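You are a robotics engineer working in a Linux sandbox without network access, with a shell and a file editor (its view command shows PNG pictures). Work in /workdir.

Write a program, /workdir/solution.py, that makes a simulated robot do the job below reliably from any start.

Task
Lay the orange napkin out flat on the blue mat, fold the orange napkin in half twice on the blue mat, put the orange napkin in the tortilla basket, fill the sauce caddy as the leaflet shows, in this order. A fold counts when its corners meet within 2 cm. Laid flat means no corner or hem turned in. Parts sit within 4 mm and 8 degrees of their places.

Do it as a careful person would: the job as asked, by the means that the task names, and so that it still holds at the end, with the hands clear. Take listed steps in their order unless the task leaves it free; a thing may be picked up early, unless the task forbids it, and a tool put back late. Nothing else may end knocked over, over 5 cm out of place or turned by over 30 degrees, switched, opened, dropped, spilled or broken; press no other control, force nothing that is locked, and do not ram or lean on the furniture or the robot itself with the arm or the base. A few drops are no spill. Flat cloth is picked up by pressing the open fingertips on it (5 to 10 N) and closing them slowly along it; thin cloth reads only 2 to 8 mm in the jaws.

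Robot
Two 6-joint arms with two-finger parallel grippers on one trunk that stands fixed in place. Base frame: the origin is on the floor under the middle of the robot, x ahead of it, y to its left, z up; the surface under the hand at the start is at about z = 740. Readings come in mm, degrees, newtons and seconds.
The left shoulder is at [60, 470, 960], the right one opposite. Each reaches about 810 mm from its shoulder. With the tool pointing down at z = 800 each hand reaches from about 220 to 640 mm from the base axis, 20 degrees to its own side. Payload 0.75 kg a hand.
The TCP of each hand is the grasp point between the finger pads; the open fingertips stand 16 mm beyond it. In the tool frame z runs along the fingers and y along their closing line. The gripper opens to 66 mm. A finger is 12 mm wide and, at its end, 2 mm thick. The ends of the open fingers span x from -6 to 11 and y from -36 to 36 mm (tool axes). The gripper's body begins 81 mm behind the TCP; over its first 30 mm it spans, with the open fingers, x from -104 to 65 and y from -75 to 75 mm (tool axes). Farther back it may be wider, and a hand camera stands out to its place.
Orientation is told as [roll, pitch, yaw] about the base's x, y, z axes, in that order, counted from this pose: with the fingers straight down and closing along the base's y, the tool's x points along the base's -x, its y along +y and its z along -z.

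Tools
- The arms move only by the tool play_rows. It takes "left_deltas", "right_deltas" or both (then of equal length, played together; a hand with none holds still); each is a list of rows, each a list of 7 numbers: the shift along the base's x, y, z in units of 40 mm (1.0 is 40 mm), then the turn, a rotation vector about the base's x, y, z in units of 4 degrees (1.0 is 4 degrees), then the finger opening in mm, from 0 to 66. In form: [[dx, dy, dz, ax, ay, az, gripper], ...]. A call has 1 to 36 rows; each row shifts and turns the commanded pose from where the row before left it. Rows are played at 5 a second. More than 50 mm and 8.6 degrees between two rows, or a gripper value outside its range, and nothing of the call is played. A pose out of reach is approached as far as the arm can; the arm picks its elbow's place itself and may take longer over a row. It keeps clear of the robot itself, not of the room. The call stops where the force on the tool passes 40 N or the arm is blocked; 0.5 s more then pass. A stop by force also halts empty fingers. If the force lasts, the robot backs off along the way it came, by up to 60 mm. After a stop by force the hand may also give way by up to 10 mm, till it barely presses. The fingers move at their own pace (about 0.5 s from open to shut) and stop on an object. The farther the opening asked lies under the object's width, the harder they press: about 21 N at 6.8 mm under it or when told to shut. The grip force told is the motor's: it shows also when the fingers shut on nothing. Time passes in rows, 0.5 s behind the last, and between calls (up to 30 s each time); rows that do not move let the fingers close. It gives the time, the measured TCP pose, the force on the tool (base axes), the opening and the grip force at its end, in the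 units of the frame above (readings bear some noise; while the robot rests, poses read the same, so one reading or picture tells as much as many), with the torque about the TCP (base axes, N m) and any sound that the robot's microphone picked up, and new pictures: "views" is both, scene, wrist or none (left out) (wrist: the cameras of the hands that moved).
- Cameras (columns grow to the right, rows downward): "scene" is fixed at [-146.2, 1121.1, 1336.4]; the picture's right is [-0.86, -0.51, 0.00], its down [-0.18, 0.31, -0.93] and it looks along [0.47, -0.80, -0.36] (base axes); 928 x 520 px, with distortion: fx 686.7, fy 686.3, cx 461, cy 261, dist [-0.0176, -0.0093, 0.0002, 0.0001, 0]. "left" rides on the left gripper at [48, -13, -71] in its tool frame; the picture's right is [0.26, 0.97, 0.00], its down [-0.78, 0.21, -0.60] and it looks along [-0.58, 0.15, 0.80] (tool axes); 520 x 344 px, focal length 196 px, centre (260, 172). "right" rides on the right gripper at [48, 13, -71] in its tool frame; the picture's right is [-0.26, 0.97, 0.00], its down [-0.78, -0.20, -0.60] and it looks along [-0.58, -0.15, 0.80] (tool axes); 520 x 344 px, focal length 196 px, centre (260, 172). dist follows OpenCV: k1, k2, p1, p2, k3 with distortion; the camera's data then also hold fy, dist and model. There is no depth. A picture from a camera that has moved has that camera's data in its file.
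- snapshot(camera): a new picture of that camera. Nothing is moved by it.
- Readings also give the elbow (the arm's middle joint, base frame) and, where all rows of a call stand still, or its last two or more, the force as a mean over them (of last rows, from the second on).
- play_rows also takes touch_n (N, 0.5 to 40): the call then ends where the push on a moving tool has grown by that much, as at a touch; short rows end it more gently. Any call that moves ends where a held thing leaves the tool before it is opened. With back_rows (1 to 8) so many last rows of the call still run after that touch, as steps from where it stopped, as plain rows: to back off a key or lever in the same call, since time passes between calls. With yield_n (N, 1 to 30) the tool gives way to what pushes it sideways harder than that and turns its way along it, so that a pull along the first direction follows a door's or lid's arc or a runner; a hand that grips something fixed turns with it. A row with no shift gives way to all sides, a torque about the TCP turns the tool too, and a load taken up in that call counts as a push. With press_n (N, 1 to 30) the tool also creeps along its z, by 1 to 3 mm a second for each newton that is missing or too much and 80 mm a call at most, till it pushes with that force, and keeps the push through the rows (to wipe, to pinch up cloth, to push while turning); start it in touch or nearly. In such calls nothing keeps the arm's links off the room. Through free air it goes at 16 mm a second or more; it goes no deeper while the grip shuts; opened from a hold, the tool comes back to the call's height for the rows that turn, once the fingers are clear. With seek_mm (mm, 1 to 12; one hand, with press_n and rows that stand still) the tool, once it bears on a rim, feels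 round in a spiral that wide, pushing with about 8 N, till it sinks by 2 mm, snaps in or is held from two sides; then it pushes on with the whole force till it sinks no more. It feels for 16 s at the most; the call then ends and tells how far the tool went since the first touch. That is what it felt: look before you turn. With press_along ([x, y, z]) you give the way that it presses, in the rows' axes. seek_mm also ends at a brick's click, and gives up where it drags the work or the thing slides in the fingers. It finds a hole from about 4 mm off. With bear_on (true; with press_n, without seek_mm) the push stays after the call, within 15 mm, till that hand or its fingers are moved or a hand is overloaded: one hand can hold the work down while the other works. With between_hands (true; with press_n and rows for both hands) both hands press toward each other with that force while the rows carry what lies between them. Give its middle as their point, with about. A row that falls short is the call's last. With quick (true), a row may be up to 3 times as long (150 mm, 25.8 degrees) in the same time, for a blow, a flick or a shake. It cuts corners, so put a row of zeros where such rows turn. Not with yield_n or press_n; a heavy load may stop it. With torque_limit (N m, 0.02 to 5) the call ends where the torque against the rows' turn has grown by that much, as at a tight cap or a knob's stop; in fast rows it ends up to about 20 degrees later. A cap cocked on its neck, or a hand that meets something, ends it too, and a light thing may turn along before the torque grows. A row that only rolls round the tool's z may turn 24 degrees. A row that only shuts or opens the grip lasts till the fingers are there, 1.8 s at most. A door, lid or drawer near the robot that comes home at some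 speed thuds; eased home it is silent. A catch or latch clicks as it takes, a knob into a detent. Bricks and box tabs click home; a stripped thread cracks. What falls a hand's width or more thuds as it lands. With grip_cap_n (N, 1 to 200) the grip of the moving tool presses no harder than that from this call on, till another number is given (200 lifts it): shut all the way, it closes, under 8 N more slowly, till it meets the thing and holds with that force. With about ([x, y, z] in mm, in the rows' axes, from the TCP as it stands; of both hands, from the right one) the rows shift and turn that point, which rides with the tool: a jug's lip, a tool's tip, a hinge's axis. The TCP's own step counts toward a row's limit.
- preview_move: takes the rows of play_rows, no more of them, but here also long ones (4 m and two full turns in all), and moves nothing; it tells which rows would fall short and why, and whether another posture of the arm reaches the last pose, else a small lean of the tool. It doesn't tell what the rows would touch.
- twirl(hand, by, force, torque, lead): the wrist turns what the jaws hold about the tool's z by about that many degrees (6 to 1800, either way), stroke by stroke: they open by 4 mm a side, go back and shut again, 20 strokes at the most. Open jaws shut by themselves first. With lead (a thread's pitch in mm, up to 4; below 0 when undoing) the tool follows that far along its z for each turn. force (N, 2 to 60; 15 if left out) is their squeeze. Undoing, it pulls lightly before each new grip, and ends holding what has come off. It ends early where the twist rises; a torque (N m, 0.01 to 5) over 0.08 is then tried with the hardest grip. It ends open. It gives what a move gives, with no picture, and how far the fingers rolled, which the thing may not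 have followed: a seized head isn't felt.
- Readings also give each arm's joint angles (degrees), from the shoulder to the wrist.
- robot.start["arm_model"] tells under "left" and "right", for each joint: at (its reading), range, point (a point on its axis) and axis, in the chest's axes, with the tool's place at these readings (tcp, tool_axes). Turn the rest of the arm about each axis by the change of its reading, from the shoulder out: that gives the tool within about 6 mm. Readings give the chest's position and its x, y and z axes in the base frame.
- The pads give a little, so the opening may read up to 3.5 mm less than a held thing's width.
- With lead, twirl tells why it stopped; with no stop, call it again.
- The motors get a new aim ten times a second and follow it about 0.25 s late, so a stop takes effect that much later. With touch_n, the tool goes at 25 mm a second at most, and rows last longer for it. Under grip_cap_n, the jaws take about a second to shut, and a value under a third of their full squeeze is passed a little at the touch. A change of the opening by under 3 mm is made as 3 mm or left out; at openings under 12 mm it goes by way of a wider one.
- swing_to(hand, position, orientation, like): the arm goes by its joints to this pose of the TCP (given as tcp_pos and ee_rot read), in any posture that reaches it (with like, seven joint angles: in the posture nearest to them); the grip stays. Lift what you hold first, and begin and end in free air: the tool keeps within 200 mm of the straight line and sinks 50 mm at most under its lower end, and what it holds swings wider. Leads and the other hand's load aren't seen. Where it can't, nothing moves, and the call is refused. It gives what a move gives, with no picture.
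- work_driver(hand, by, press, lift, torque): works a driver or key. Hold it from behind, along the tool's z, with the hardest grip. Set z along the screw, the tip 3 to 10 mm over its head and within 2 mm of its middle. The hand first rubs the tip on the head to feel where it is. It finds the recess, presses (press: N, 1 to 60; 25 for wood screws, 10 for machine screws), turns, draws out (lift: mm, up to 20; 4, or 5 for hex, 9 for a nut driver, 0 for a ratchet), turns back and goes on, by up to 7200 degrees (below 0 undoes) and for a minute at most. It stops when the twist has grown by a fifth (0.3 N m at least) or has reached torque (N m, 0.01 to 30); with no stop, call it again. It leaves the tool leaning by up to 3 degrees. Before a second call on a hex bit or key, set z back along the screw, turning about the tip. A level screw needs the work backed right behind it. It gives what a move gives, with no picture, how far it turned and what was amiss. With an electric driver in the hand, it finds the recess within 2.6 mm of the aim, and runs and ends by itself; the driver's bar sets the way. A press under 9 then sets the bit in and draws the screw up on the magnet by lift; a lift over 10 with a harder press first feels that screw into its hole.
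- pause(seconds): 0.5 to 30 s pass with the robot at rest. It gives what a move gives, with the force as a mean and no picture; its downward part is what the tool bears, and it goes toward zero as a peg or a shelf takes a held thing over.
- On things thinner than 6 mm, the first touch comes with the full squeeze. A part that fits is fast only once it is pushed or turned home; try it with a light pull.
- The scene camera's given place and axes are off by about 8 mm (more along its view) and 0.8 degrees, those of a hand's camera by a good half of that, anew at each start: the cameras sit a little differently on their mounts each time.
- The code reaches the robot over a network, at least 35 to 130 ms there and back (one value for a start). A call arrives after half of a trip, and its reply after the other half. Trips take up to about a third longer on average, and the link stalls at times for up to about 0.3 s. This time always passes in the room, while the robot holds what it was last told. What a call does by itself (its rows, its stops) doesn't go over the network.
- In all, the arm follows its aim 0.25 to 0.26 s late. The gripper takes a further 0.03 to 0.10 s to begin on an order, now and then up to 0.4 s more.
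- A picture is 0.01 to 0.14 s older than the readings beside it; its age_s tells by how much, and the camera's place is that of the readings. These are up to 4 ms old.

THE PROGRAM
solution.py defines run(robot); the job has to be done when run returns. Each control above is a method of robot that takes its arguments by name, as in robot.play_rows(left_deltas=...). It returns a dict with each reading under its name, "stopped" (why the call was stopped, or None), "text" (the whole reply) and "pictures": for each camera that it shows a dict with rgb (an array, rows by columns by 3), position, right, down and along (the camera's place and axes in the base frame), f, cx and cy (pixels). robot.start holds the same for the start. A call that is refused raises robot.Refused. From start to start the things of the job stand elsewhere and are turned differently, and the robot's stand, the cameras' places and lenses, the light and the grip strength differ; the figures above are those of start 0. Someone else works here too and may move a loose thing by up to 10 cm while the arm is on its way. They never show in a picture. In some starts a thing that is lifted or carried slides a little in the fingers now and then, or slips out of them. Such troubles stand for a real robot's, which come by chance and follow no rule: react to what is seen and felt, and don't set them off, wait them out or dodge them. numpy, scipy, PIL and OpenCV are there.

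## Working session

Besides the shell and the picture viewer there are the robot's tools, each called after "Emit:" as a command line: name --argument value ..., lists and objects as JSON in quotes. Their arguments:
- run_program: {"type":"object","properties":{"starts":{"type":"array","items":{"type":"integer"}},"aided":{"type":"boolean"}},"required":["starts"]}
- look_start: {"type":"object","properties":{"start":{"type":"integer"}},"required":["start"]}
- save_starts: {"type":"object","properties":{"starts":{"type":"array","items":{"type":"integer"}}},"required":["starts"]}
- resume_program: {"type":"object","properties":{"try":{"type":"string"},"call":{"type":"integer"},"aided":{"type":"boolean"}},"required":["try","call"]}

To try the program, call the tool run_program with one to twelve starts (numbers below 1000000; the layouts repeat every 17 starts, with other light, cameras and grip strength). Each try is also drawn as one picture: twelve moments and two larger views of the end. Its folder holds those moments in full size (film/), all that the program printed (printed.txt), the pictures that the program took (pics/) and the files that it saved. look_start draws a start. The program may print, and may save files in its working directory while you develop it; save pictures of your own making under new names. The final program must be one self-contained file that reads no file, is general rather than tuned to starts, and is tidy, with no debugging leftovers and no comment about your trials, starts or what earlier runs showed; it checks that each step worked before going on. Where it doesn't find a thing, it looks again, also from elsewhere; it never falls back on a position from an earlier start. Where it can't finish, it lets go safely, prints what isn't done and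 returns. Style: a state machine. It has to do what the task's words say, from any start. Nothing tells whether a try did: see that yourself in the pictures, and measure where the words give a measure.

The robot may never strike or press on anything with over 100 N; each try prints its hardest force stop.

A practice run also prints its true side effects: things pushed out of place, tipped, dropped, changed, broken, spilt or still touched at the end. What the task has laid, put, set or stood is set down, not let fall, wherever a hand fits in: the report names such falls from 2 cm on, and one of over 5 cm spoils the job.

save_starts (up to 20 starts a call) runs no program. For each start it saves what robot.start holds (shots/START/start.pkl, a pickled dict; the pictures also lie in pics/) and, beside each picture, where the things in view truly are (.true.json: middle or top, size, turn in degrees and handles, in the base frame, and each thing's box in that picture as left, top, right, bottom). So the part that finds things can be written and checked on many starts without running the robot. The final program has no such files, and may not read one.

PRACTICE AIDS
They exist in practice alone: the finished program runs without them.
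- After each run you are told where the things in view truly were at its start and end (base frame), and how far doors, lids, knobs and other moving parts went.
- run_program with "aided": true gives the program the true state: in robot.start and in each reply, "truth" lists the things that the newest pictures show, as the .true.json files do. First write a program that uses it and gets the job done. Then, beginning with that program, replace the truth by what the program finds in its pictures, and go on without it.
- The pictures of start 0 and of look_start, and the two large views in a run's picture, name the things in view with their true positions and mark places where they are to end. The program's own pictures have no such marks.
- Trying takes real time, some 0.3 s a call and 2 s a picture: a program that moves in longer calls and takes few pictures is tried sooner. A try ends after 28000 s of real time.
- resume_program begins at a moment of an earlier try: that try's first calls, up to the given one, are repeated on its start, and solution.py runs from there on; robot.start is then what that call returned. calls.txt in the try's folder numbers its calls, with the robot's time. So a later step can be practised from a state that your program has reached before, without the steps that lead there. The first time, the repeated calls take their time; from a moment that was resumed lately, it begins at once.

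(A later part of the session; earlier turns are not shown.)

```bash
cd /workdir; cat src/f_cloth.py
```

```text
# ---------------------------------------------------------------- handling cloth

CREEP = 3.0          # a hand slides so far outward as it starts to press
DROP_HEIGHT = 26.0   # a pinched hem that is let go from this height unrolls and falls flat
DOWN = [0, 0, -1]


class Grab:
    """Where and how a hand pinches cloth; `inward` leads from there into the cloth."""

    def __init__(self, point, inward, opening, heading=None, strict=35.0):
        self.point, self.inward, self.opening, self.strict = np.asarray(point), inward, opening, strict
        self.heading = bearing(inward) if heading is None else heading
        self.roll, self.by_edge, self.still = np.zeros(3), False, False
        self.unroll = 0.0  # dev

    @classmethod
    def at_edge(cls, edge, inward, reach, still=True, roll=4.0):
        """One finger beside the cloth pushes its edge up against the other, `reach` inside it.

        The outer finger is rolled lower; with `still`, the inner one does not drag the cloth.
        """
        reach, still, roll, unroll = vary(reach, still, roll)  # dev
        opening = reach + 11
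        grab = cls(edge + (reach - opening / 2) * inward, inward, opening, bearing(inward) + 90, 8.0)
        grab.roll, grab.by_edge, grab.still = roll * at(-across(inward), 0), True, still
        grab.unroll = unroll  # dev
        return grab

    def widen(self):
        self.point, self.opening = self.point + 3 * self.inward, min(self.opening + 9, OPEN)

    def closing(self):
        """Rows that come to bear and then close the fingers, in an unbroken motion."""
        shares = np.r_[[1] * 6, np.linspace(1, 0, 7), 0, 0]
        shifts = -np.diff(shares, prepend=1)[:, None] * at(self.inward, 0) * self.opening / 80 * self.still
        turns = np.diff(np.clip(3 * shares - 1.5, 0, 1), prepend=1)[:, None] * self.roll * self.unroll / 4
        return stirred(np.c_[shifts, turns, self.opening * shares])


def stirred(rows):
    """These rows with a tremor too small to matter, so that each takes its time and no more."""
    rows = np.array(rows, float)
    rows[:, 0] += 0.004 * (-1) ** np.arange(len(rows))
    return rows


class Hands:
    """Pinching, carrying and laying down cloth with one hand or both."""

    def __init__(self, rig, room):
        self.rig, self.room = rig, room
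        self.headings = {}    # of the hands that hold cloth

    def tips(self):
        return {side: self.rig.tip(side) for side in self.headings}

    def survey(self):
        """Both hands rise over the mat; gives their views."""
        x, y = self.room.mat[:2]
        return self.tidied(self.rig.look({
            side: [self.raised(side), pose([x - 85, y + 30 + 150 * arm.sign, 1035], tool(-100 * arm.sign, 5), OPEN)]
            for side, arm in self.rig.arms.items()}))

    def tidied(self, views):
        """These views without the other things that have warm colours."""
        self.room.blank_out(views, ["caddy", *CRUETS])
        return views

    def look_at(self, spot, back=150.0):
        """The view of the nearer hand from so far short of a spot on the table."""
        side = "left" if spot[1] > self.room.mat[1] else "right"
        arm, ways = self.rig.arms[side], {s: self.parked(s) for s in HANDS}
        heading, back = arm.outward(spot), min(back, norm(spot - arm.shoulder[:2]) - 270)
        tilt = bearing([330, back + 48]) - 18
        ways[side][1] = pose(at(spot - back * along(heading), 985), tool(heading, tilt), OPEN)
        self.rig.travel(ways, rest=2)
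        return self.tidied([self.rig.view(side)])[0]

    def raised(self, side, z=890.0):
        """A waypoint straight over the hand."""
        tip = self.rig.tip(side)
        return pose() if tip[2] > z - 15 else pose(at(tip, z))

    def parked(self, side):
        """The way of an idle hand to where it hinders nothing."""
        sign = self.rig.arms[side].sign
        return [self.raised(side), pose([340, 330 * sign, 1010], tool(-65 * sign, 5), OPEN)]

    def withdraw(self):
        self.rig.travel({side: self.parked(side) for side in HANDS})

    def approach(self, goals, grips):
        """Bring hands over their (tip, axes) goals, an idle one out of the way; true if they got there."""
        ways = {side: self.parked(side) for side in HANDS}
        for side, (tip, axes) in goals.items():
            ways[side] = [self.raised(side), pose(at(tip, 885), axes, grips[side]),
                          pose(tip + 45 * UP, axes), pose(tip + 18 * UP, pace=20)]
        return self.rig.travel(ways) and all(norm(self.rig.tip(side) - tip - 18 * UP) < 25
                                             for side, (tip, _) in goals.items())

    def plan(self, grabs):
        """Stances for {hand: Grab}, or None if there are none."""
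        return self.room.together({
            side: self.room.stances(side, at(grab.point, MAT_Z), grab.heading, grab.opening, grab.strict,
                                    turn(grab.roll))
            for side, grab in grabs.items()})

    def pinch(self, grabs, stances):
        """Pinch the cloth and lift it a little; a hand that gets none tries again."""
        rig = self.rig

        def goal(side):
            outward = along(rig.arms[side].outward(grabs[side].point))
            return at(grabs[side].point - CREEP * outward, MAT_Z), stances[side][2]

        if not self.approach({side: goal(side) for side in grabs}, {side: grabs[side].opening for side in grabs}):
            note('blocked', why=rig.stopped)  # dev
            return False
        empty = list(grabs)
        for attempt in range(3):
            if attempt:
                for side in empty:
                    grabs[side].widen()
                rig.move({side: [pose(goal(side)[0] + 20 * UP, goal(side)[1], grabs[side].opening), pose()]
                          for side in empty})
            rig.move({side: pose(goal(side)[0] + 5 * UP, goal(side)[1], pace=7) for side in empty})
            self.squeeze({side: grabs[side] for side in empty})
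            w0 = {s: rig.arms[s].width for s in empty}; t0 = {s: rig.arms[s].pose() for s in empty}  # dev
            rig.move({side: [pose(rig.tip(side) + 14 * UP, pace=7), pose()] for side in empty})
            pinched(rig, grabs, empty, attempt, w0, t0)  # dev
            empty = [side for side in empty if not self.grips(side)]
            if not empty:
                break
        self.headings = {side: stances[side][1] for side in grabs}
        return not empty

    def squeeze(self, grabs):
        """Press the open fingertips on the cloth and close them slowly, until they bite."""
        rig = self.rig
        rig.play({side: grab.closing() for side, grab in grabs.items()}, press_n=OPT['press'], press_along=DOWN)
        OPT['first'] = {s: (rig.arms[s].width, rig.reply[s + "_finger_force"], bool(rig.stopped)) for s in grabs}  # dev
        for force in (OPT['press'] - 1, 3, 2):
            if all(rig.arms[side].width < 4 and rig.reply[side + "_finger_force"] > 14 for side in grabs):
                break
            rig.play(dict.fromkeys(grabs, stirred(np.zeros((3, 7)))), press_n=force, press_along=DOWN)

    def grips(self, side):
        return 0.4 < self.rig.arms[side].width < 15

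    def holding(self):
        return all(map(self.grips, self.headings))

    def forget_empty(self):
        """Hands that have lost the cloth move out of the way."""
        for side in list(self.headings):
            if not self.grips(side):
                del self.headings[side]
                self.rig.move({side: self.parked(side)})

    def carry(self, path, **options):
        """Take the held cloth through ({hand: point}, pace) waypoints; true if it is still held."""
        ways = {side: [] for side in self.headings}
        for tips, pace in path:
            axes = self.room.carrying(tips, self.headings)
            for side in ways:
                ways[side].append(pose(tips[side], axes[side], pace=pace))
        return self.rig.move(ways, **options) and self.holding()

    def shake(self, step, times=2):
        swings = [0.5] + [-1, 1] * times
        swings[-1] = 0.5
        rows = [[*np.multiply(step, swing) / 40, 0, 0, 0, 0] for swing in swings] + [[0] * 7] * 2
        self.rig.play({side: rows for side in self.headings}, quick=True)

    def release(self, opening=60.0):
        """Open where the hands are, then draw them up."""
        if self.headings:
            self.rig.move({side: [pose(grip=opening), pose(), pose(), pose(), pose(tip + 45 * UP, pace=15)]
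                           for side, tip in self.tips().items()})
        self.headings = {}

    def set_down(self, height=16.0, opening=50.0):
        """Lower what is held to that height and let go of it."""
        if self.headings:
            self.rig.move({side: pose(at(tip, MAT_Z + height), pace=20) for side, tip in self.tips().items()})
            self.release(opening)

    def nudge(self, jobs, floor=MAT_Z):
        """Press shut fingers lightly on the top layer and draw it along; jobs are {hand: (point, shift)}."""
        rig = self.rig
        stances = self.plan({side: Grab(point, across(unit(shift)), 0, strict=90)
                             for side, (point, shift) in jobs.items()})
        goals = {side: (at(jobs[side][0], floor + 2), stance[2]) for side, stance in (stances or {}).items()}
        if not (goals and self.approach(goals, dict.fromkeys(jobs, 0))):
            return
        rig.move({side: pose(tip + 7 * UP, axes, pace=7) for side, (tip, axes) in goals.items()})
        rig.play(dict.fromkeys(jobs, stirred(np.zeros((5, 7)))), press_n=2.5, press_along=DOWN)
        ends = {side: rig.tip(side)[:2] + shift for side, (_, shift) in jobs.items()}
        for _ in range(4):
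            rests = {side: end - rig.tip(side)[:2] for side, end in ends.items()}
            if max(map(norm, rests.values())) < 1.5:
                break
            rig.play({side: [[*rest / 160, 0, 0, 0, 0, 0]] * 4 for side, rest in rests.items()},
                     press_n=2.5, press_along=DOWN)
        rig.move({side: pose(rig.tip(side) + 45 * UP, pace=15) for side in jobs})
        note('nudged', **{s[0]: np.round(jobs[s][1]).tolist() for s in jobs})  # dev
```

```bash
cd /workdir; cat src/g_napkin.py
```

```text
# ---------------------------------------------------------------- spreading the napkin

class Spreader:
    """Lays the napkin out by lifting it at two tips, again and again, until these are two corners."""

    def __init__(self, hands):
        self.hands, self.rig, self.room = hands, hands.rig, hands.room
        x, y = self.room.mat[:2]
        self.home = np.array([max(x - 25, 432), min(y + 36, -18)])    # the middle of the spread napkin
        self.shuns = []    # points where taking hold led nowhere
        self.lifts = 0     # by two tips, since the last fresh start by one

    def improve(self, sheet):
        """Lift the napkin and lay it down once more; false if no part of it is in reach."""
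        stalled = self.lifts >= (5 if sheet.area < 0.6 * SIZE ** 2 else 10)
        if self.lies_on_mat(sheet) and not stalled and self.spread(sheet):
            return True
        self.lifts = 0
        return self.draw_out(sheet)

    def lies_on_mat(self, sheet):
        return mat_distance(sheet.middle, self.room.mat) < 20

    def shunned(self, point):
        return sum(norm(point - other) < 35 for other in self.shuns[-4:])

    def well_placed(self, sheet):
        return (abs(bearing(sheet.axes[0])) < 12 and np.all(np.abs(sheet.corners.mean(0) - self.home) < [35, 25])
                and mat_distance(sheet.corners, self.room.mat).max() < 2)

    def take(self, grabs, stances):
        """Pinch the napkin; lets go again unless every hand holds cloth."""
        if self.hands.pinch(grabs, stances):
            self.shuns.clear()
            return True
        note('untaken')  # dev
        self.shuns += [grab.point for side, grab in grabs.items() if not self.hands.grips(side)]
        self.hands.release(45)
        return False

    def draw_out(self, sheet, depth=26.0):
        """Lift the napkin by one tip and draw it out across the mat; false if no tip is in reach."""
        order = sorted(sheet.tips, key=lambda tip: 70 * self.shunned(sheet.inside(tip, depth)[0])
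                       - norm(sheet.outline[tip] - sheet.middle) - 80 * sheet.cornerness(tip))
        spots = [sheet.inside(tip, depth) for tip in order] + [(sheet.middle, along(0))]
        for point, inward in spots:
            for side in HANDS[::1 if point[1] > self.room.mat[1] - 20 else -1]:
                grabs = {side: Grab(point, inward, 46, strict=45)}
                stances = self.hands.plan(grabs)
                if stances:
                    note('one', side=side, xy=point)  # dev
                    if self.take(grabs, stances):
                        self.hands.carry([({side: at(self.rig.tip(side), 900)}, 45)])
                        self.trail(side)
                    return True
        return False

    def trail(self, side):
        """Let the napkin hang from one hand, then trail it onto the mat."""
        hands, sign = self.hands, self.rig.arms[side].sign
        hands.headings[side] = -45 * sign
        first, last = self.room.mat[:2] + [-170, -90 * sign], self.room.mat[:2] + [125, 140 * sign]
        if hands.carry([({side: at(self.room.mat[:2] + [0, 150 * sign], 1170)}, 45)]):
            hands.carry([({side: at(first + share * (last - first), z)}, 42)
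                         for share, z in ((0, 1170), (0.15, 1090), (0.6, 900), (1, MAT_Z + 14))])
        hands.release(50)

    def pairs(self, sheet):
        """Pairs of tips, those first that are most like two corners with a hem between them."""
        ranked = []
        for pair in itertools.combinations(sheet.tips, 2):
            span = sheet.outline[pair[0]] - sheet.outline[pair[1]]
            length, hem = norm(span), sheet.hem_between(*pair)
            if length > 150:
                score = hem + 0.4 * min(length, SIZE) - 1.5 * max(length - SIZE - 10, 0)
                score += 30 * abs(span[1]) / length - 80 * (length < 250 and sheet.area > 0.58 * SIZE ** 2)
                score += sum(100 * sheet.cornerness(tip) - 60 * self.shunned(sheet.outline[tip]) for tip in pair)
                ranked.append((-score, pair, hem))
        return [entry[1:] for entry in sorted(ranked)[:8]]

    @staticmethod
    def grabs_for(sheet, pair, hem):
        """Ways to take two tips, one in each hand: (grabs, turn that squares them, penalty)."""
        for tips in (pair, pair[::-1]):
            left, right = sheet.outline[list(tips)]
            leftward = unit(left - right)
            swing = wrap(90 - bearing(leftward))
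            if abs(swing) > 112:
                continue
            # Only a grip on the very edge lays the corners down without a tuck.
            yield ({side: Grab(*sheet.inside(tip, 25), 46) for side, tip in zip(HANDS, tips)},
                   swing, 4.0 if hem < 240 else 14.0)
            if hem > 0.6 * norm(left - right) and (hem > 240 or min(sheet.bend[list(tips)]) > 45):
                inward = across(leftward) * np.sign(across(leftward) @ (sheet.middle - left))
                edges = [sheet.outline[norm(sheet.outline - point + 8 * inward).argmin()]
                         for point in (left - 12 * leftward, right + 12 * leftward)]
                yield {side: Grab.at_edge(edge, inward, 27, still=False)
                       for side, edge in zip(HANDS, edges)}, swing, 0.0

    def spread(self, sheet):
        """Take two tips, let the napkin hang taut between them and lay it out; false if none will do."""
        for pair, hem in self.pairs(sheet):
            options = []
            for grabs, swing, penalty in self.grabs_for(sheet, pair, hem):
                stances = self.hands.plan(grabs)
                if stances:
                    cost = sum(stance[0] for stance in stances.values()) + (swing / 70) ** 2 + penalty
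                    options.append((cost, grabs, stances, swing))
            if options:
                _, grabs, stances, swing = min(options, key=lambda option: option[0])
                note('two', a=grabs['left'].point, b=grabs['right'].point, hem=hem, psi=swing, edge=grabs['left'].by_edge, way=1)  # dev
                if self.take(grabs, stances):
                    self.lay_out(swing, grabs["left"].by_edge)
                return True
        return False

    def lay_out(self, swing, by_edge):
        """Hang the napkin squarely in front of the robot and trail it onto the mat."""
        rig, hands = self.rig, self.hands
        self.lifts += 1
        tips, widest = hands.tips(), (135 if by_edge else 131)
        half = min(norm(tips["left"] - tips["right"]) / 2, widest) - 8

        def both(x, z):
            return {side: at(self.home + [x, arm.sign * half], z) for side, arm in rig.arms.items()}

        held = hands.carry([({side: at(tip, 860) for side, tip in tips.items()}, 45)])
        for side in HANDS:
            hands.headings[side] += swing
        if held and hands.carry([(both(-100, 1110), 45)]):
            half = self.draw_taut(widest) - 2
            note('taut', span=2 * half + 4)  # dev
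            OPT['shake'] = RNG.random() < 0.4; note('shake', on=OPT['shake'])  # dev
            if OPT['shake']:  # dev
                hands.shake([0, 0, 60])  # dev
            end = SIZE / 2 - 28
            if hands.holding() and hands.carry(
                    [(both(end - 400, 1110), 45), (both(end - 205, 932), 40), (both(end - 40, 790), 40),
                     (both(end, MAT_Z + (DROP_HEIGHT if by_edge else 18)), 20)]):
                hands.release()
                return
        self.after_slip()

    def draw_taut(self, widest):
        """The hands part until they feel the pull; gives half their distance."""
        rig = self.rig
        rig.move({side: pose(rig.tip(side) + [0, 3 * arm.sign, 0], pace=4) for side, arm in rig.arms.items()})
        rest = widest - norm(rig.tip("left") - rig.tip("right")) / 2
        if rest > 2:
            steps = int(np.ceil(rest / 5))
            rig.play({side: [[0, arm.sign * rest / steps / 40, 0, 0, 0, 0, 0]] * steps
                      for side, arm in rig.arms.items()}, touch_n=4)
        return norm(rig.tip("left") - rig.tip("right")) / 2

    def after_slip(self):
        """Bring down what is still held."""
        hands = self.hands
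        note('slip', why=self.rig.stopped)  # dev
        hands.forget_empty()
        if len(hands.headings) == 1 and hands.tips().popitem()[1][2] > MAT_Z + 110:
            self.trail(*hands.headings)
        elif hands.headings:
            hands.carry([({side: at(tip, MAT_Z + 16) for side, tip in hands.tips().items()}, 30)])
            hands.release(50)


# ---------------------------------------------------------------- folding the napkin and putting it away

HALF = 146.0    # from the hems to the crease of a true fold


class Folder:
    """Folds a spread napkin far to near, then left to right, and draws it into the basket."""

    def __init__(self, hands, flat):
        self.hands, self.rig = hands, hands.rig
        self.margins, self.width = flat.margins(), flat.sides()[0]
        self.reach = 30.0    # into the doubled edge, for the second fold

    def pinch(self, grabs):
        """Gives the stances in which the hands hold these edges, or None with the hands free."""
        stances = self.hands.plan(grabs)
        if stances and self.hands.pinch(grabs, stances):
            return stances
        self.hands.release(45)
        return None

    def follow(self, ways):
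        """Move the held edges; if that fails, sets them down and gives false."""
        if self.rig.move(ways) and self.hands.holding():
            return True
        note('lost', why=self.rig.stopped)  # dev
        self.hands.set_down(DROP_HEIGHT, 60)
        return False

    def lay_down(self, ways):
        """Carry the held edges to the ends of these ways and let go; false if they got lost."""
        if not self.follow(ways):
            return False
        self.rig.settle({side: way[-1][:2] for side, way in ways.items()}, tries=1)
        note('over', _tips=self.hands.tips())  # dev
        self.hands.release(55)
        return True

    def fold_once(self, flat):
        """Both hands bring the far hem onto the near one."""
        away, rightward = flat.axes
        near, far = (dict(zip(HANDS, corners)) for corners in (flat.corners[:2], flat.corners[:1:-1]))
        grabs = {side: Grab.at_edge(far[side] + 13 * arm.sign * rightward, -away, 25)
                 for side, arm in self.rig.arms.items()}
        stances, ways = self.pinch(grabs), {}
        if not stances:
            return False
        for side, tip in self.hands.tips().items():
            start = tip[:2]
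            end = near[side] + (start - far[side]) @ rightward * rightward + (grabs[side].opening - 16) * away
            ways[side] = [pose(at(start + share * (end - start), MAT_Z + height), tool(stances[side][1]), pace=pace)
                          for share, height, pace in ((0.08, 26, 14), (0.3, 78, 28), (0.58, 92, 28),
                                                      (0.85, 55, 28), (1, DROP_HEIGHT, 15))]
        return self.lay_down(ways)

    def fold_twice(self, halved):
        """The left hand turns the left half over like a page; false if it has not got both layers."""
        rig, (away, rightward), (left, right) = self.rig, halved.axes, halved.corners[:2]
        grab = Grab.at_edge(left + 18 * away, rightward, self.reach, roll=8)
        self.reach = min(self.reach + 5, 40)
        stances = self.pinch({"left": grab})
        if not stances:
            return False
        start, middle, heading = rig.tip("left")[:2], (left + right) / 2, stances["left"][1]
        length = norm(start - middle)

        def swing(angle, radius, height, yaw):
            level = np.sqrt(radius ** 2 - height ** 2) * along(angle)
            return pose(at(middle + level @ [-rightward, away], MAT_Z + height), tool(heading + yaw), pace=22)

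        if not self.follow({"left": [swing(12, length - 14, 18, 0), swing(17, length - 28, 32, 0)]}):
            return False
        left_behind = Sheet([rig.view("left")], left, half=120).share(left + 5 * (away + rightward), away, rightward)
        note('mid2', behind=float(left_behind), w=rig.arms['left'].width)  # dev
        if left_behind > 0.5:
            rig.move({"left": pose(at(start, MAT_Z + 20), pace=14)})
            self.hands.release()
            return False
        end = right + ((start - left) @ away - 6) * away - (grab.opening - 19) * rightward
        return self.lay_down({"left": [swing(40, 0.92 * length, 56, 25), swing(92, 0.98 * length, 53, 55),
                                       swing(125, length, 45, 40), swing(152, length, 35, 20),
                                       pose(at(end, MAT_Z + DROP_HEIGHT), tool(heading), pace=15)]})

    def mend(self, sheet, side, hems, excess):
        """Where to press on the top layer, and how to draw it, to bring its near corner onto the lowest.

        `hems` name the two hems that meet there. A top layer that does not fall short of the outline
        overhangs by `excess`.
        """
        inwards = sheet.axes * [[1], [self.rig.arms[side].sign]]
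        corner, excess = sheet.corners[HANDS.index(side)], np.maximum(excess, 0)
        top = sheet.top_corner(corner + (3 + excess / 2) @ inwards, *inwards, [self.margins[name] for name in hems])
        short = np.maximum(inwards @ (top - corner), 0)
        shift = np.where(short > 3, -short, excess)
        note('miss', s=side[0], short=short, over=excess, _top=top, _corner=corner, _in=inwards)  # dev
        return corner + (short + np.where(shift < 2, 26, 80)) @ inwards, shift @ inwards

    def mends_once(self, halved):
        near, right, _, left = halved.sides()
        return {side: self.mend(halved, side, ("far", side), [2 * (depth - HALF - 3), near - self.width - 3])
                for side, depth in zip(HANDS, (left, right))}

    def mend_twice(self, folded):
        near, right, _, _ = folded.sides()
        return self.mend(folded, "right", ("near", "left"), [right - HALF - 4, 2 * (near - HALF - 4)])

    def put_away(self, folded, basket):
        """Take the napkin by its spine and trail it over the rim into the basket."""
        inward = folded.axes[1]
        spine = folded.outline[norm(folded.outline - folded.corners[[0, 3]].mean(0)).argmin()]
        grab = Grab.at_edge(spine, inward, 36, roll=6)
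        stances = self.pinch({"left": grab})
        if not stances:
            return False
        start, ahead = self.rig.tip("left")[:2], along(90 + basket[2])
        end = basket[:2] + (HALF / 2 + 21 - grab.opening) * ahead
        guides = np.array([start, start - 110 * inward, end - 170 * ahead, end])
        tail, way = start + 90 * inward, []
        for u in np.linspace(0, 1, 15)[1:]:
            point = np.dot([(1 - u) ** 3, 3 * u * (1 - u) ** 2, 3 * u * u * (1 - u), u ** 3], guides)
            pull = unit(point - tail)
            tail = point - 90 * pull
            height = np.interp(norm(end - point), [0, 25, 110, 190, 300], [20, 32, 65, 65, 24])
            heading = stances["left"][1] + wrap(bearing(pull) - bearing(-inward))
            way.append(pose(at(point, MAT_Z + height), tool(heading), pace=22))
        return self.lay_down({"left": way})


def is_folded(sheet, quarters):
    """Whether the outline is about that of so many quarters of the napkin, side by side."""
    sides = np.tile([quarters * HALF, HALF], 2)
    return 0.85 < sheet.area / (quarters * HALF ** 2) < 1.3 and np.abs(sheet.sides() - sides - 4).max() < 24


def lies_in(sheet, basket):
    return np.abs((sheet.outline - basket[:2]) @ turn2(basket[2])).max() < BASKET_HALF - 4
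```

```bash
cd /workdir; cat src/m_job.py src/z_dev.py; cat dev/f2.py; cat dev/build.sh
```

```text
# ---------------------------------------------------------------- the job

STEPS = ("lay the napkin out flat", "fold the napkin in half twice", "put the napkin in the basket",
         "fill the sauce caddy")
# Spots to look at for the napkin and the basket, and other places from which to look for the rest.
SPOTS = np.array([(630, 300), (370, 340), (520, 450), (680, 100), (290, 150), (450, -350)], float)
SHIFTS = [(0, 0, 0), (30, 45, -15), (-20, -50, 10)]


class Job:
    """A state machine: each state does one step or one check, and gives the next state."""

    # How often each state may be entered.
    LIMITS = {"calibrate": 3, "look_around": 3, "spread": 45, "fold_once": 8, "check_halved": 30,
              "fold_twice": 12, "check_folded": 24, "put_away": 8, "check_basket": 12,
              "take_stock": 14, "stand_up": 6, "fill": 20, "check_caddy": 1}

    def __init__(self, robot):
        self.robot, self.rig = robot, Rig(robot)
        self.hands = self.spreader = self.folder = self.filler = None
        self.napkin = self.basket = None    # as they were last seen
        self.done = 0                       # how many of the STEPS
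        self.visits = dict.fromkeys(self.LIMITS, 0)
        self.repeats = 0                    # how often the state has followed on itself

    def run(self):
        state = self.calibrate
        state = OPT.pop('from', state)  # dev
        try:
            while state:
                state = enter(self, state)  # dev
                name = state.__name__
                self.visits[name] += 1
                if self.visits[name] > self.LIMITS[name]:
                    raise Trouble(f"too many tries at '{name.replace('_', ' ')}'")
                following = state()
                self.repeats = self.repeats + 1 if following == state else 0
                state = following
        except (Trouble, self.robot.Refused) as trouble:
            self.give_up(trouble)

    def give_up(self, trouble):
        """Set down what is held, lift the hands and tell what is left."""
        try:
            if self.hands:
                self.hands.set_down()
                self.filler.put_back()
                self.hands.withdraw()
        except self.robot.Refused as refusal:
            print(f"The hands could not be withdrawn: {refusal}")
        print(f"Stopped: {trouble}. Not done: {'; '.join(STEPS[self.done:])}.")
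        if self.done == 3:
            print(f"Not in the caddy: {', '.join(self.filler.waiting) or 'unknown'}.")

    # ------------------------------------------------------------ finding things

    def viewpoint(self, name):
        """Another shift of the hand for each visit of a state."""
        return SHIFTS[(self.visits[name] - 1) % len(SHIFTS)]

    def on_mat(self):
        self.napkin = Sheet(self.hands.survey(), self.hands.room.mat, half=300)
        note('look', st=self.st, area=self.napkin.area / 900, **(dict(sides=self.napkin.sides(), blunt=self.napkin.blunt(), hem=self.napkin.hemmed()) if self.napkin.area > 15000 else {}))  # dev
        return self.napkin

    def find_napkin(self):
        """The napkin, on the mat or anywhere round it."""
        napkin = self.on_mat()
        if napkin.area and self.spreader.lies_on_mat(napkin):
            return napkin
        for spot in [napkin.middle, *SPOTS] if napkin.area else SPOTS:
            for _ in range(2):
                napkin = Sheet([self.hands.look_at(spot)], spot, half=220, z=MAT_Z + 8)
                note('heap', area=napkin.area / 900)  # dev
                if not napkin.area or norm(napkin.middle - spot) < 70:
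                    break
                spot = napkin.middle
            if napkin.area:
                return napkin
        raise Trouble("the napkin is not to be seen")

    def find_basket(self):
        """Look for the basket from more and more places; true once it is found."""
        views = []
        for spot in [SPOTS[1] if self.basket is None else self.basket[:2], *SPOTS[:5]]:
            views.append(self.hands.look_at(spot))
            basket = find_basket(views)
            if basket is not None:
                self.basket = basket
                self.hands.room.posts["basket"] = basket_posts(basket)
                note('basket', at=basket)  # dev
                return True
        return False

    # ------------------------------------------------------------ the states

    def calibrate(self):
        mat = survey(self.rig, lift=25 * self.repeats)
        if mat is None:
            return self.calibrate
        self.hands = Hands(self.rig, Room(self.rig.arms, mat))
        self.spreader, self.filler = Spreader(self.hands), Filler(self.hands)
        note('cal', mat=mat, _arms={h: a.errors for h, a in self.rig.arms.items()})  # dev
        return self.look_around

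    def look_around(self):
        """Learn what stands round the mat, so as to keep clear of it."""
        if not self.filler.take_stock(SHIFTS[self.repeats]) and self.repeats < 2:
            return self.look_around
        if not self.find_basket():
            raise Trouble("the basket is not to be seen")
        return self.spread

    def spread(self):
        self.done = 0
        napkin = self.find_napkin()
        if napkin.is_flat() and self.spreader.well_placed(napkin):
            self.done, self.folder = 1, Folder(self.hands, napkin)
            return self.fold_once
        if not self.spreader.improve(napkin):
            raise Trouble("the napkin is out of reach")
        return self.spread

    def fold_once(self):
        return self.check_halved if self.folder.fold_once(self.napkin) else self.spread

    def corners_meet(self, mends, within, floor=MAT_Z):
        """Whether no corner needs mending; if some do, they are drawn together."""
        if max(norm(shift) for _, shift in mends.values()) < within + 1.5 * self.repeats:
            return True
        self.hands.nudge({side: mend for side, mend in mends.items() if norm(mend[1]) > 3.5}, floor)
        return False

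    def check_halved(self):
        napkin = self.on_mat()
        if not is_folded(napkin, 2) or self.repeats == 5:
            return self.spread
        return self.fold_twice if self.corners_meet(self.folder.mends_once(napkin), 6) else self.check_halved

    def fold_twice(self):
        return self.check_folded if self.folder.fold_twice(self.napkin) else self.check_halved

    def check_folded(self):
        napkin = self.on_mat()
        if not is_folded(napkin, 1) or self.repeats == 5:
            return self.spread
        if not self.corners_meet({"right": self.folder.mend_twice(napkin)}, 6):
            return self.check_folded
        self.done = 2
        return self.put_away

    def put_away(self):
        if not self.find_basket():
            raise Trouble("the basket is not to be seen")
        return self.check_basket if self.folder.put_away(self.napkin, self.basket) else self.check_folded

    def check_basket(self):
        """The napkin must lie in the basket with its corners still together."""
        napkin = Sheet([self.hands.look_at(self.basket[:2], back=0)], self.basket, half=180, z=BASKET_FLOOR + 6)
        note('inbasket', area=napkin.area / 900, **(dict(sides=napkin.sides(), off=np.abs((napkin.outline - self.basket[:2]) @ turn2(self.basket[2])).max()) if napkin.area else {}))  # dev
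        if not (is_folded(napkin, 1) and lies_in(napkin, self.basket)) or self.repeats == 5:
            return self.spread
        if not self.corners_meet({"left": self.folder.mend_twice(napkin)}, 7, BASKET_FLOOR):
            return self.check_basket
        self.done = 3
        return self.take_stock

    def take_stock(self):
        self.rig.move({"left": self.hands.parked("left")})
        found = self.filler.take_stock(self.viewpoint("take_stock"))
        if not self.filler.waiting:
            return self.check_caddy
        return self.fill if found else self.stand_up

    def stand_up(self):
        """What does not stand on the table may have fallen over."""
        self.filler.stand_up(self.viewpoint("stand_up"))
        return self.take_stock

    def fill(self):
        if not self.filler.set_next():
            return self.take_stock
        return self.fill if self.filler.waiting else self.check_caddy

    def check_caddy(self):
        if not self.filler.all_stand(SHIFTS):
            raise Trouble("not every thing is seen standing in the caddy")
        self.done = 4
        self.hands.withdraw()
        print("Done: the napkin lies folded in the basket and the caddy is filled.")
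        return None


def run(robot):
    Job(robot).run()


# ======== development harness ========
import pickle, os, time, sys, re, traceback, io, zlib, glob
class Rec:
    def __init__(s, robot):
        globals()['REC']=s; s._r=robot; s.start=robot.start; s.Refused=robot.Refused; s.truth={}; s.n=0; s.f=open('log.pkl','wb'); s.txt=open('dev.txt','w',buffering=1); s.t=0
        s.num=int(re.search(r'start(\d+)',os.getcwd()).group(1)); s.keep('start',{},robot.start)
    def keep(s,name,k,r):
        for t in r.get('truth',[]) or []: s.truth[t['name']+('T' if 'top' in t else '')]=t
        q=dict(r); q['pictures']={c:dict(p,rgb=cv2.imencode('.jpg',p['rgb'][...,::-1],[cv2.IMWRITE_JPEG_QUALITY,98,cv2.IMWRITE_JPEG_SAMPLING_FACTOR,cv2.IMWRITE_JPEG_SAMPLING_FACTOR_444])[1].tobytes()) for c,p in (r.get('pictures') or {}).items()}
        s.put(name,k,q)
    def put(s,name,k,q): pickle.dump((s.n,name,k,q),s.f); s.f.flush()
    def say(s,*a): print(*a,file=s.txt)
    def mark(s,name,/,**k): s.put('mark',dict(k,name=name),{}); s.say('==',name,' '.join('%s=%s'%(a,str(np.round(b,1).tolist() if isinstance(b,(np.ndarray,float)) else b).replace(' ','')) for a,b in k.items() if not a.startswith('_')),s.state() if name in('look','inbasket','heap','over') else '')
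    def state(s):
        n=s.truth.get('orange napkin')
        if not n: return ''
        c=np.array(n['own_corners']); D=norm(c[:,None,:2]-c[None,:,:2])
        return 'C%s P%s o%s'%(str(c.astype(int).tolist()).replace(' ',''),str(np.sort(D[np.triu_indices(4,1)]).round().astype(int).tolist()).replace(' ',''),n['lies_open'])
    def corners(s): return np.array(s.truth['orange napkin']['own_corners'])
    def __getattr__(s,name):
        def f(**k):
            t=time.time(); r=getattr(s._r,name)(**k); s.n+=1; s.keep(name,k,r); s.t=r.get('t') or s.t
            n=[x for x in r.get('truth',[]) or [] if 'napkin' in x['name']]
            s.say(s.n,name[:5],'w%.0f'%(time.time()-t),'t',r.get('t'),{a:b for a,b in k.items() if 'deltas' not in a and a!='views'} or '',r.get('stopped') or '',*re.findall(r'(\w+) hand out of reach.*?\((.*?;.*?)\)',r.get('text','')),
                  *['%s %s %s F%s w%s'%(h[0],np.round(r[h+'_tcp_pos']).astype(int),np.round(r[h+'_ee_rot']).astype(int),np.round(r[h+'_force']).astype(int),r[h+'_gripper_width']) for h in HANDS if h+'_deltas' in k and h+'_tcp_pos' in r],
                  'C %s %s'%(str(np.array(n[0]['own_corners'],int).tolist()).replace(' ',''),n[0]['lies_open']) if n else '', r.get('sound') or '')
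            return r
        return f
def note(name,**k): REC.mark(name,**k)
class _P(pickle.Pickler):
    def persistent_id(s,o):
        if o is globals().get('REC'): return 'robot'
        if isinstance(o,type) and o.__name__ in ('Job','Rig','Arm','Room','Hands','Spreader','Folder','Filler','Sheet','View','Grab'): return 'cls:'+o.__name__
class _U(pickle.Unpickler):
    def persistent_load(s,p): return globals().get('REC') if p=='robot' else globals()[p[4:]]
def thaw(b): return _U(io.BytesIO(zlib.decompress(b))).load()
def redirect(job,name): return name
def enter(job,state):
    globals()['JOB']=job
    name=redirect(job,state.__name__); job.st=name
    keep=job.rig.reply; job.rig.reply={k:v for k,v in keep.items() if k!='pictures'}
    nap=job.napkin
    if name not in('fold_once','fold_twice','put_away'): job.napkin=None
    b=io.BytesIO(); _P(b).dump(job); job.napkin=nap
    note('state',to=name,n=REC.n,t=REC.t,_job=zlib.compress(b.getvalue(),1))
    return getattr(job,name)
_move=Rig.move
def _watched(rig,ways,*a,**k):
    job=globals().get('JOB')
    if not job or not job.hands: return _move(rig,ways,*a,**k)
    room=job.hands.room; W=in_step(ways); P={s:x.pose() for s,x in rig.arms.items()}; gr=999; ga=rig.closest(ways)
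    but=job.filler.waiting[0] if job.st=='fill' and job.filler.waiting else None
    for n in range(max(map(len,W.values()))):
        Q=dict(P)
        for s,w in W.items(): Q[s]=(P[s][0] if w[n][1] is None else w[n][1],P[s][1] if w[n][0] is None else np.array(w[n][0],float)); Q[s]=(rig.arms[s].leaned(Q[s][1],Q[s][0]),Q[s][1])
        for u in np.linspace(0,1,7)[1:]:
            for s in W: gr=min(gr,room.gap(rig.arms[s].balls(turn(turn_of(Q[s][0]@P[s][0].T)*u)@P[s][0],P[s][1]+(Q[s][1]-P[s][1])*u,40),but))
        P=Q
    if ga<15 or gr<3: REC.say('   !! gap arms %.0f room %.0f'%(ga,gr))
    r=_move(rig,ways,*a,**k)
    e={s[0]:np.round(rig.tip(s)-P[s][1],1).tolist() for s in W if norm(rig.tip(s)-P[s][1])>5}
    if e: REC.say('   miss',e)
    return r
Rig.move=_watched
def resume(robot,src,call):
    "the job of an earlier try as it was at that call"
    L=[]; f=open(glob.glob(f'/workdir/runs/{src}')[0]+'/log.pkl','rb')
    while True:
        try: L.append(pickle.load(f))
        except Exception: break
    k=[k for n,name,k,r in L if name=='mark' and k['name']=='state' and n==call][-1]
    st=dict(L[0][3]); st.update({a:v for a,v in robot.start.items() if a!='arm_model'}); robot.start=st
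    robot=Rec(robot); job=thaw(k['_job'])
    robot.mark('cal',mat=job.hands.room.mat,_arms={h:a.errors for h,a in job.rig.arms.items()})
    robot.run=int(re.search(r'/(\d+)_start',os.getcwd()).group(1))
    return job,getattr(job,k['to'])
def dev_drop(f):
    if f.held.name not in OPT.get('drop',[]): return False
    OPT['drop'].remove(f.held.name); rig=f.rig; p=f.held.foot(); d=OPT.get('dropdir',0)
    f.bring([(p+14*UP,10),(at(p,885),30)],f.held.heading)
    c=plane((330,-560),(480,-280),0)[::10,::10,:2].reshape(-1,2); P=f.room.posts_but(f.held.name); q=c[(norm(c[:,None]-P[:,:2])-P[:,2]).min(1).argmax()]
    ax=turn(50*at(along(d),0))@tool(f.arm.outward(q),0)
    rig.move({'right':[pose(at(q,930),tool(f.arm.outward(q),0),pace=30),pose(at(q,880),ax,pace=20),pose(),pose(grip=66),pose()]})
    f.let_go(58); note('dropped'); return True
OPT=dict(press=7); RNG=np.random.default_rng(0)
def vary(reach,still,roll): return reach,still,roll,0.0
def pinched(rig,grabs,empty,attempt,w0,t0):
    for s in empty:
        g=grabs[s]; R=t0[s][0]; y=R[:,1]*np.sign(R[:2,1]@g.inward)
        REC.mark('pinch',s=s[0],k='SE'[1-g.still] if g.by_edge else 'N',n=attempt,op=round(g.opening),roll=round(norm(g.roll)),un=g.unroll,F=OPT['press'],w=(OPT['first'][s][0],w0[s],rig.arms[s].width),rl=float(np.degrees(np.arcsin(y[2]))),
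                 _st=JOB.st,_first=OPT['first'][s],_pose=t0[s],_point=g.point,_inward=g.inward,_ok=rig.arms[s].width>0.4)
def vary(reach,still,roll):
    v=OPT['var']; st=JOB.st
    if st in('spread','fold_once'): return reach+v[0],v[1],*((4,0.),(5,1.2),(8,1.))[v[2]]
    return reach,still,*((roll,0.),(roll,1.),(4,0.))[v[2]]
def redirect(job,name):
    OPT['var']=(int(RNG.choice([0,7])),bool(RNG.integers(2)),int(RNG.integers(3))); OPT['press']=float(RNG.choice([4.5,7]))
    if REC.t>570 and name not in('check_basket','check_folded'): raise Trouble('time')
    if OPT['caddy']:
        if name=='spread': return 'take_stock'
        if name=='take_stock' and job.visits[name]>=6 or name=='check_caddy':
            print('caddy',REC.t,job.filler.waiting,job.filler.all_stand(SHIFTS)); OPT['caddy']=False; return 'spread'
        return name
    if name=='take_stock': print('BASKET',job.visits['spread'],REC.t,REC.state()); return 'spread'
    if name in('fold_once','put_away'): print(name,job.visits['spread'],REC.t,REC.state().split(' ',1)[-1])
    return name
def run(robot):
    global RNG
    robot=Rec(robot); v=robot.num; RNG=np.random.default_rng(v)
    OPT.update(caddy=v in(40,41,47,45,49,44),drop={45:['red bottle'],49:['pepper shaker'],44:['green bottle','salt shaker']}.get(v,[]),dropdir=v*70)
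    OPT['drop']=[n for n in CRUETS if any(d.split()[0] in n for d in OPT['drop'])]; robot.say(OPT)
    job=Job(robot)
    for _ in range(3):
        try: return job.run()
        except Exception:
            robot.say(traceback.format_exc()); print('CRASH',traceback.format_exc()[-300:])
            if not job.hands: return
            job.hands.set_down(); job.filler.put_back(); OPT['caddy']=False; OPT['from']=job.spread
#!/bin/bash
# build.sh [experiment file] : dev build;  build.sh final : clean build
cd /workdir
if [ "$1" == final ]; then cat src/[a-y]_*.py | grep -v '# dev$' > solution.py; grep -n 'OPT\|note(' solution.py | grep -v 'def note\|\.note(' ; else cat src/[a-y]_*.py src/z_dev.py $1 > solution.py; fi
python3 -m py_compile solution.py && wc -l solution.py
```

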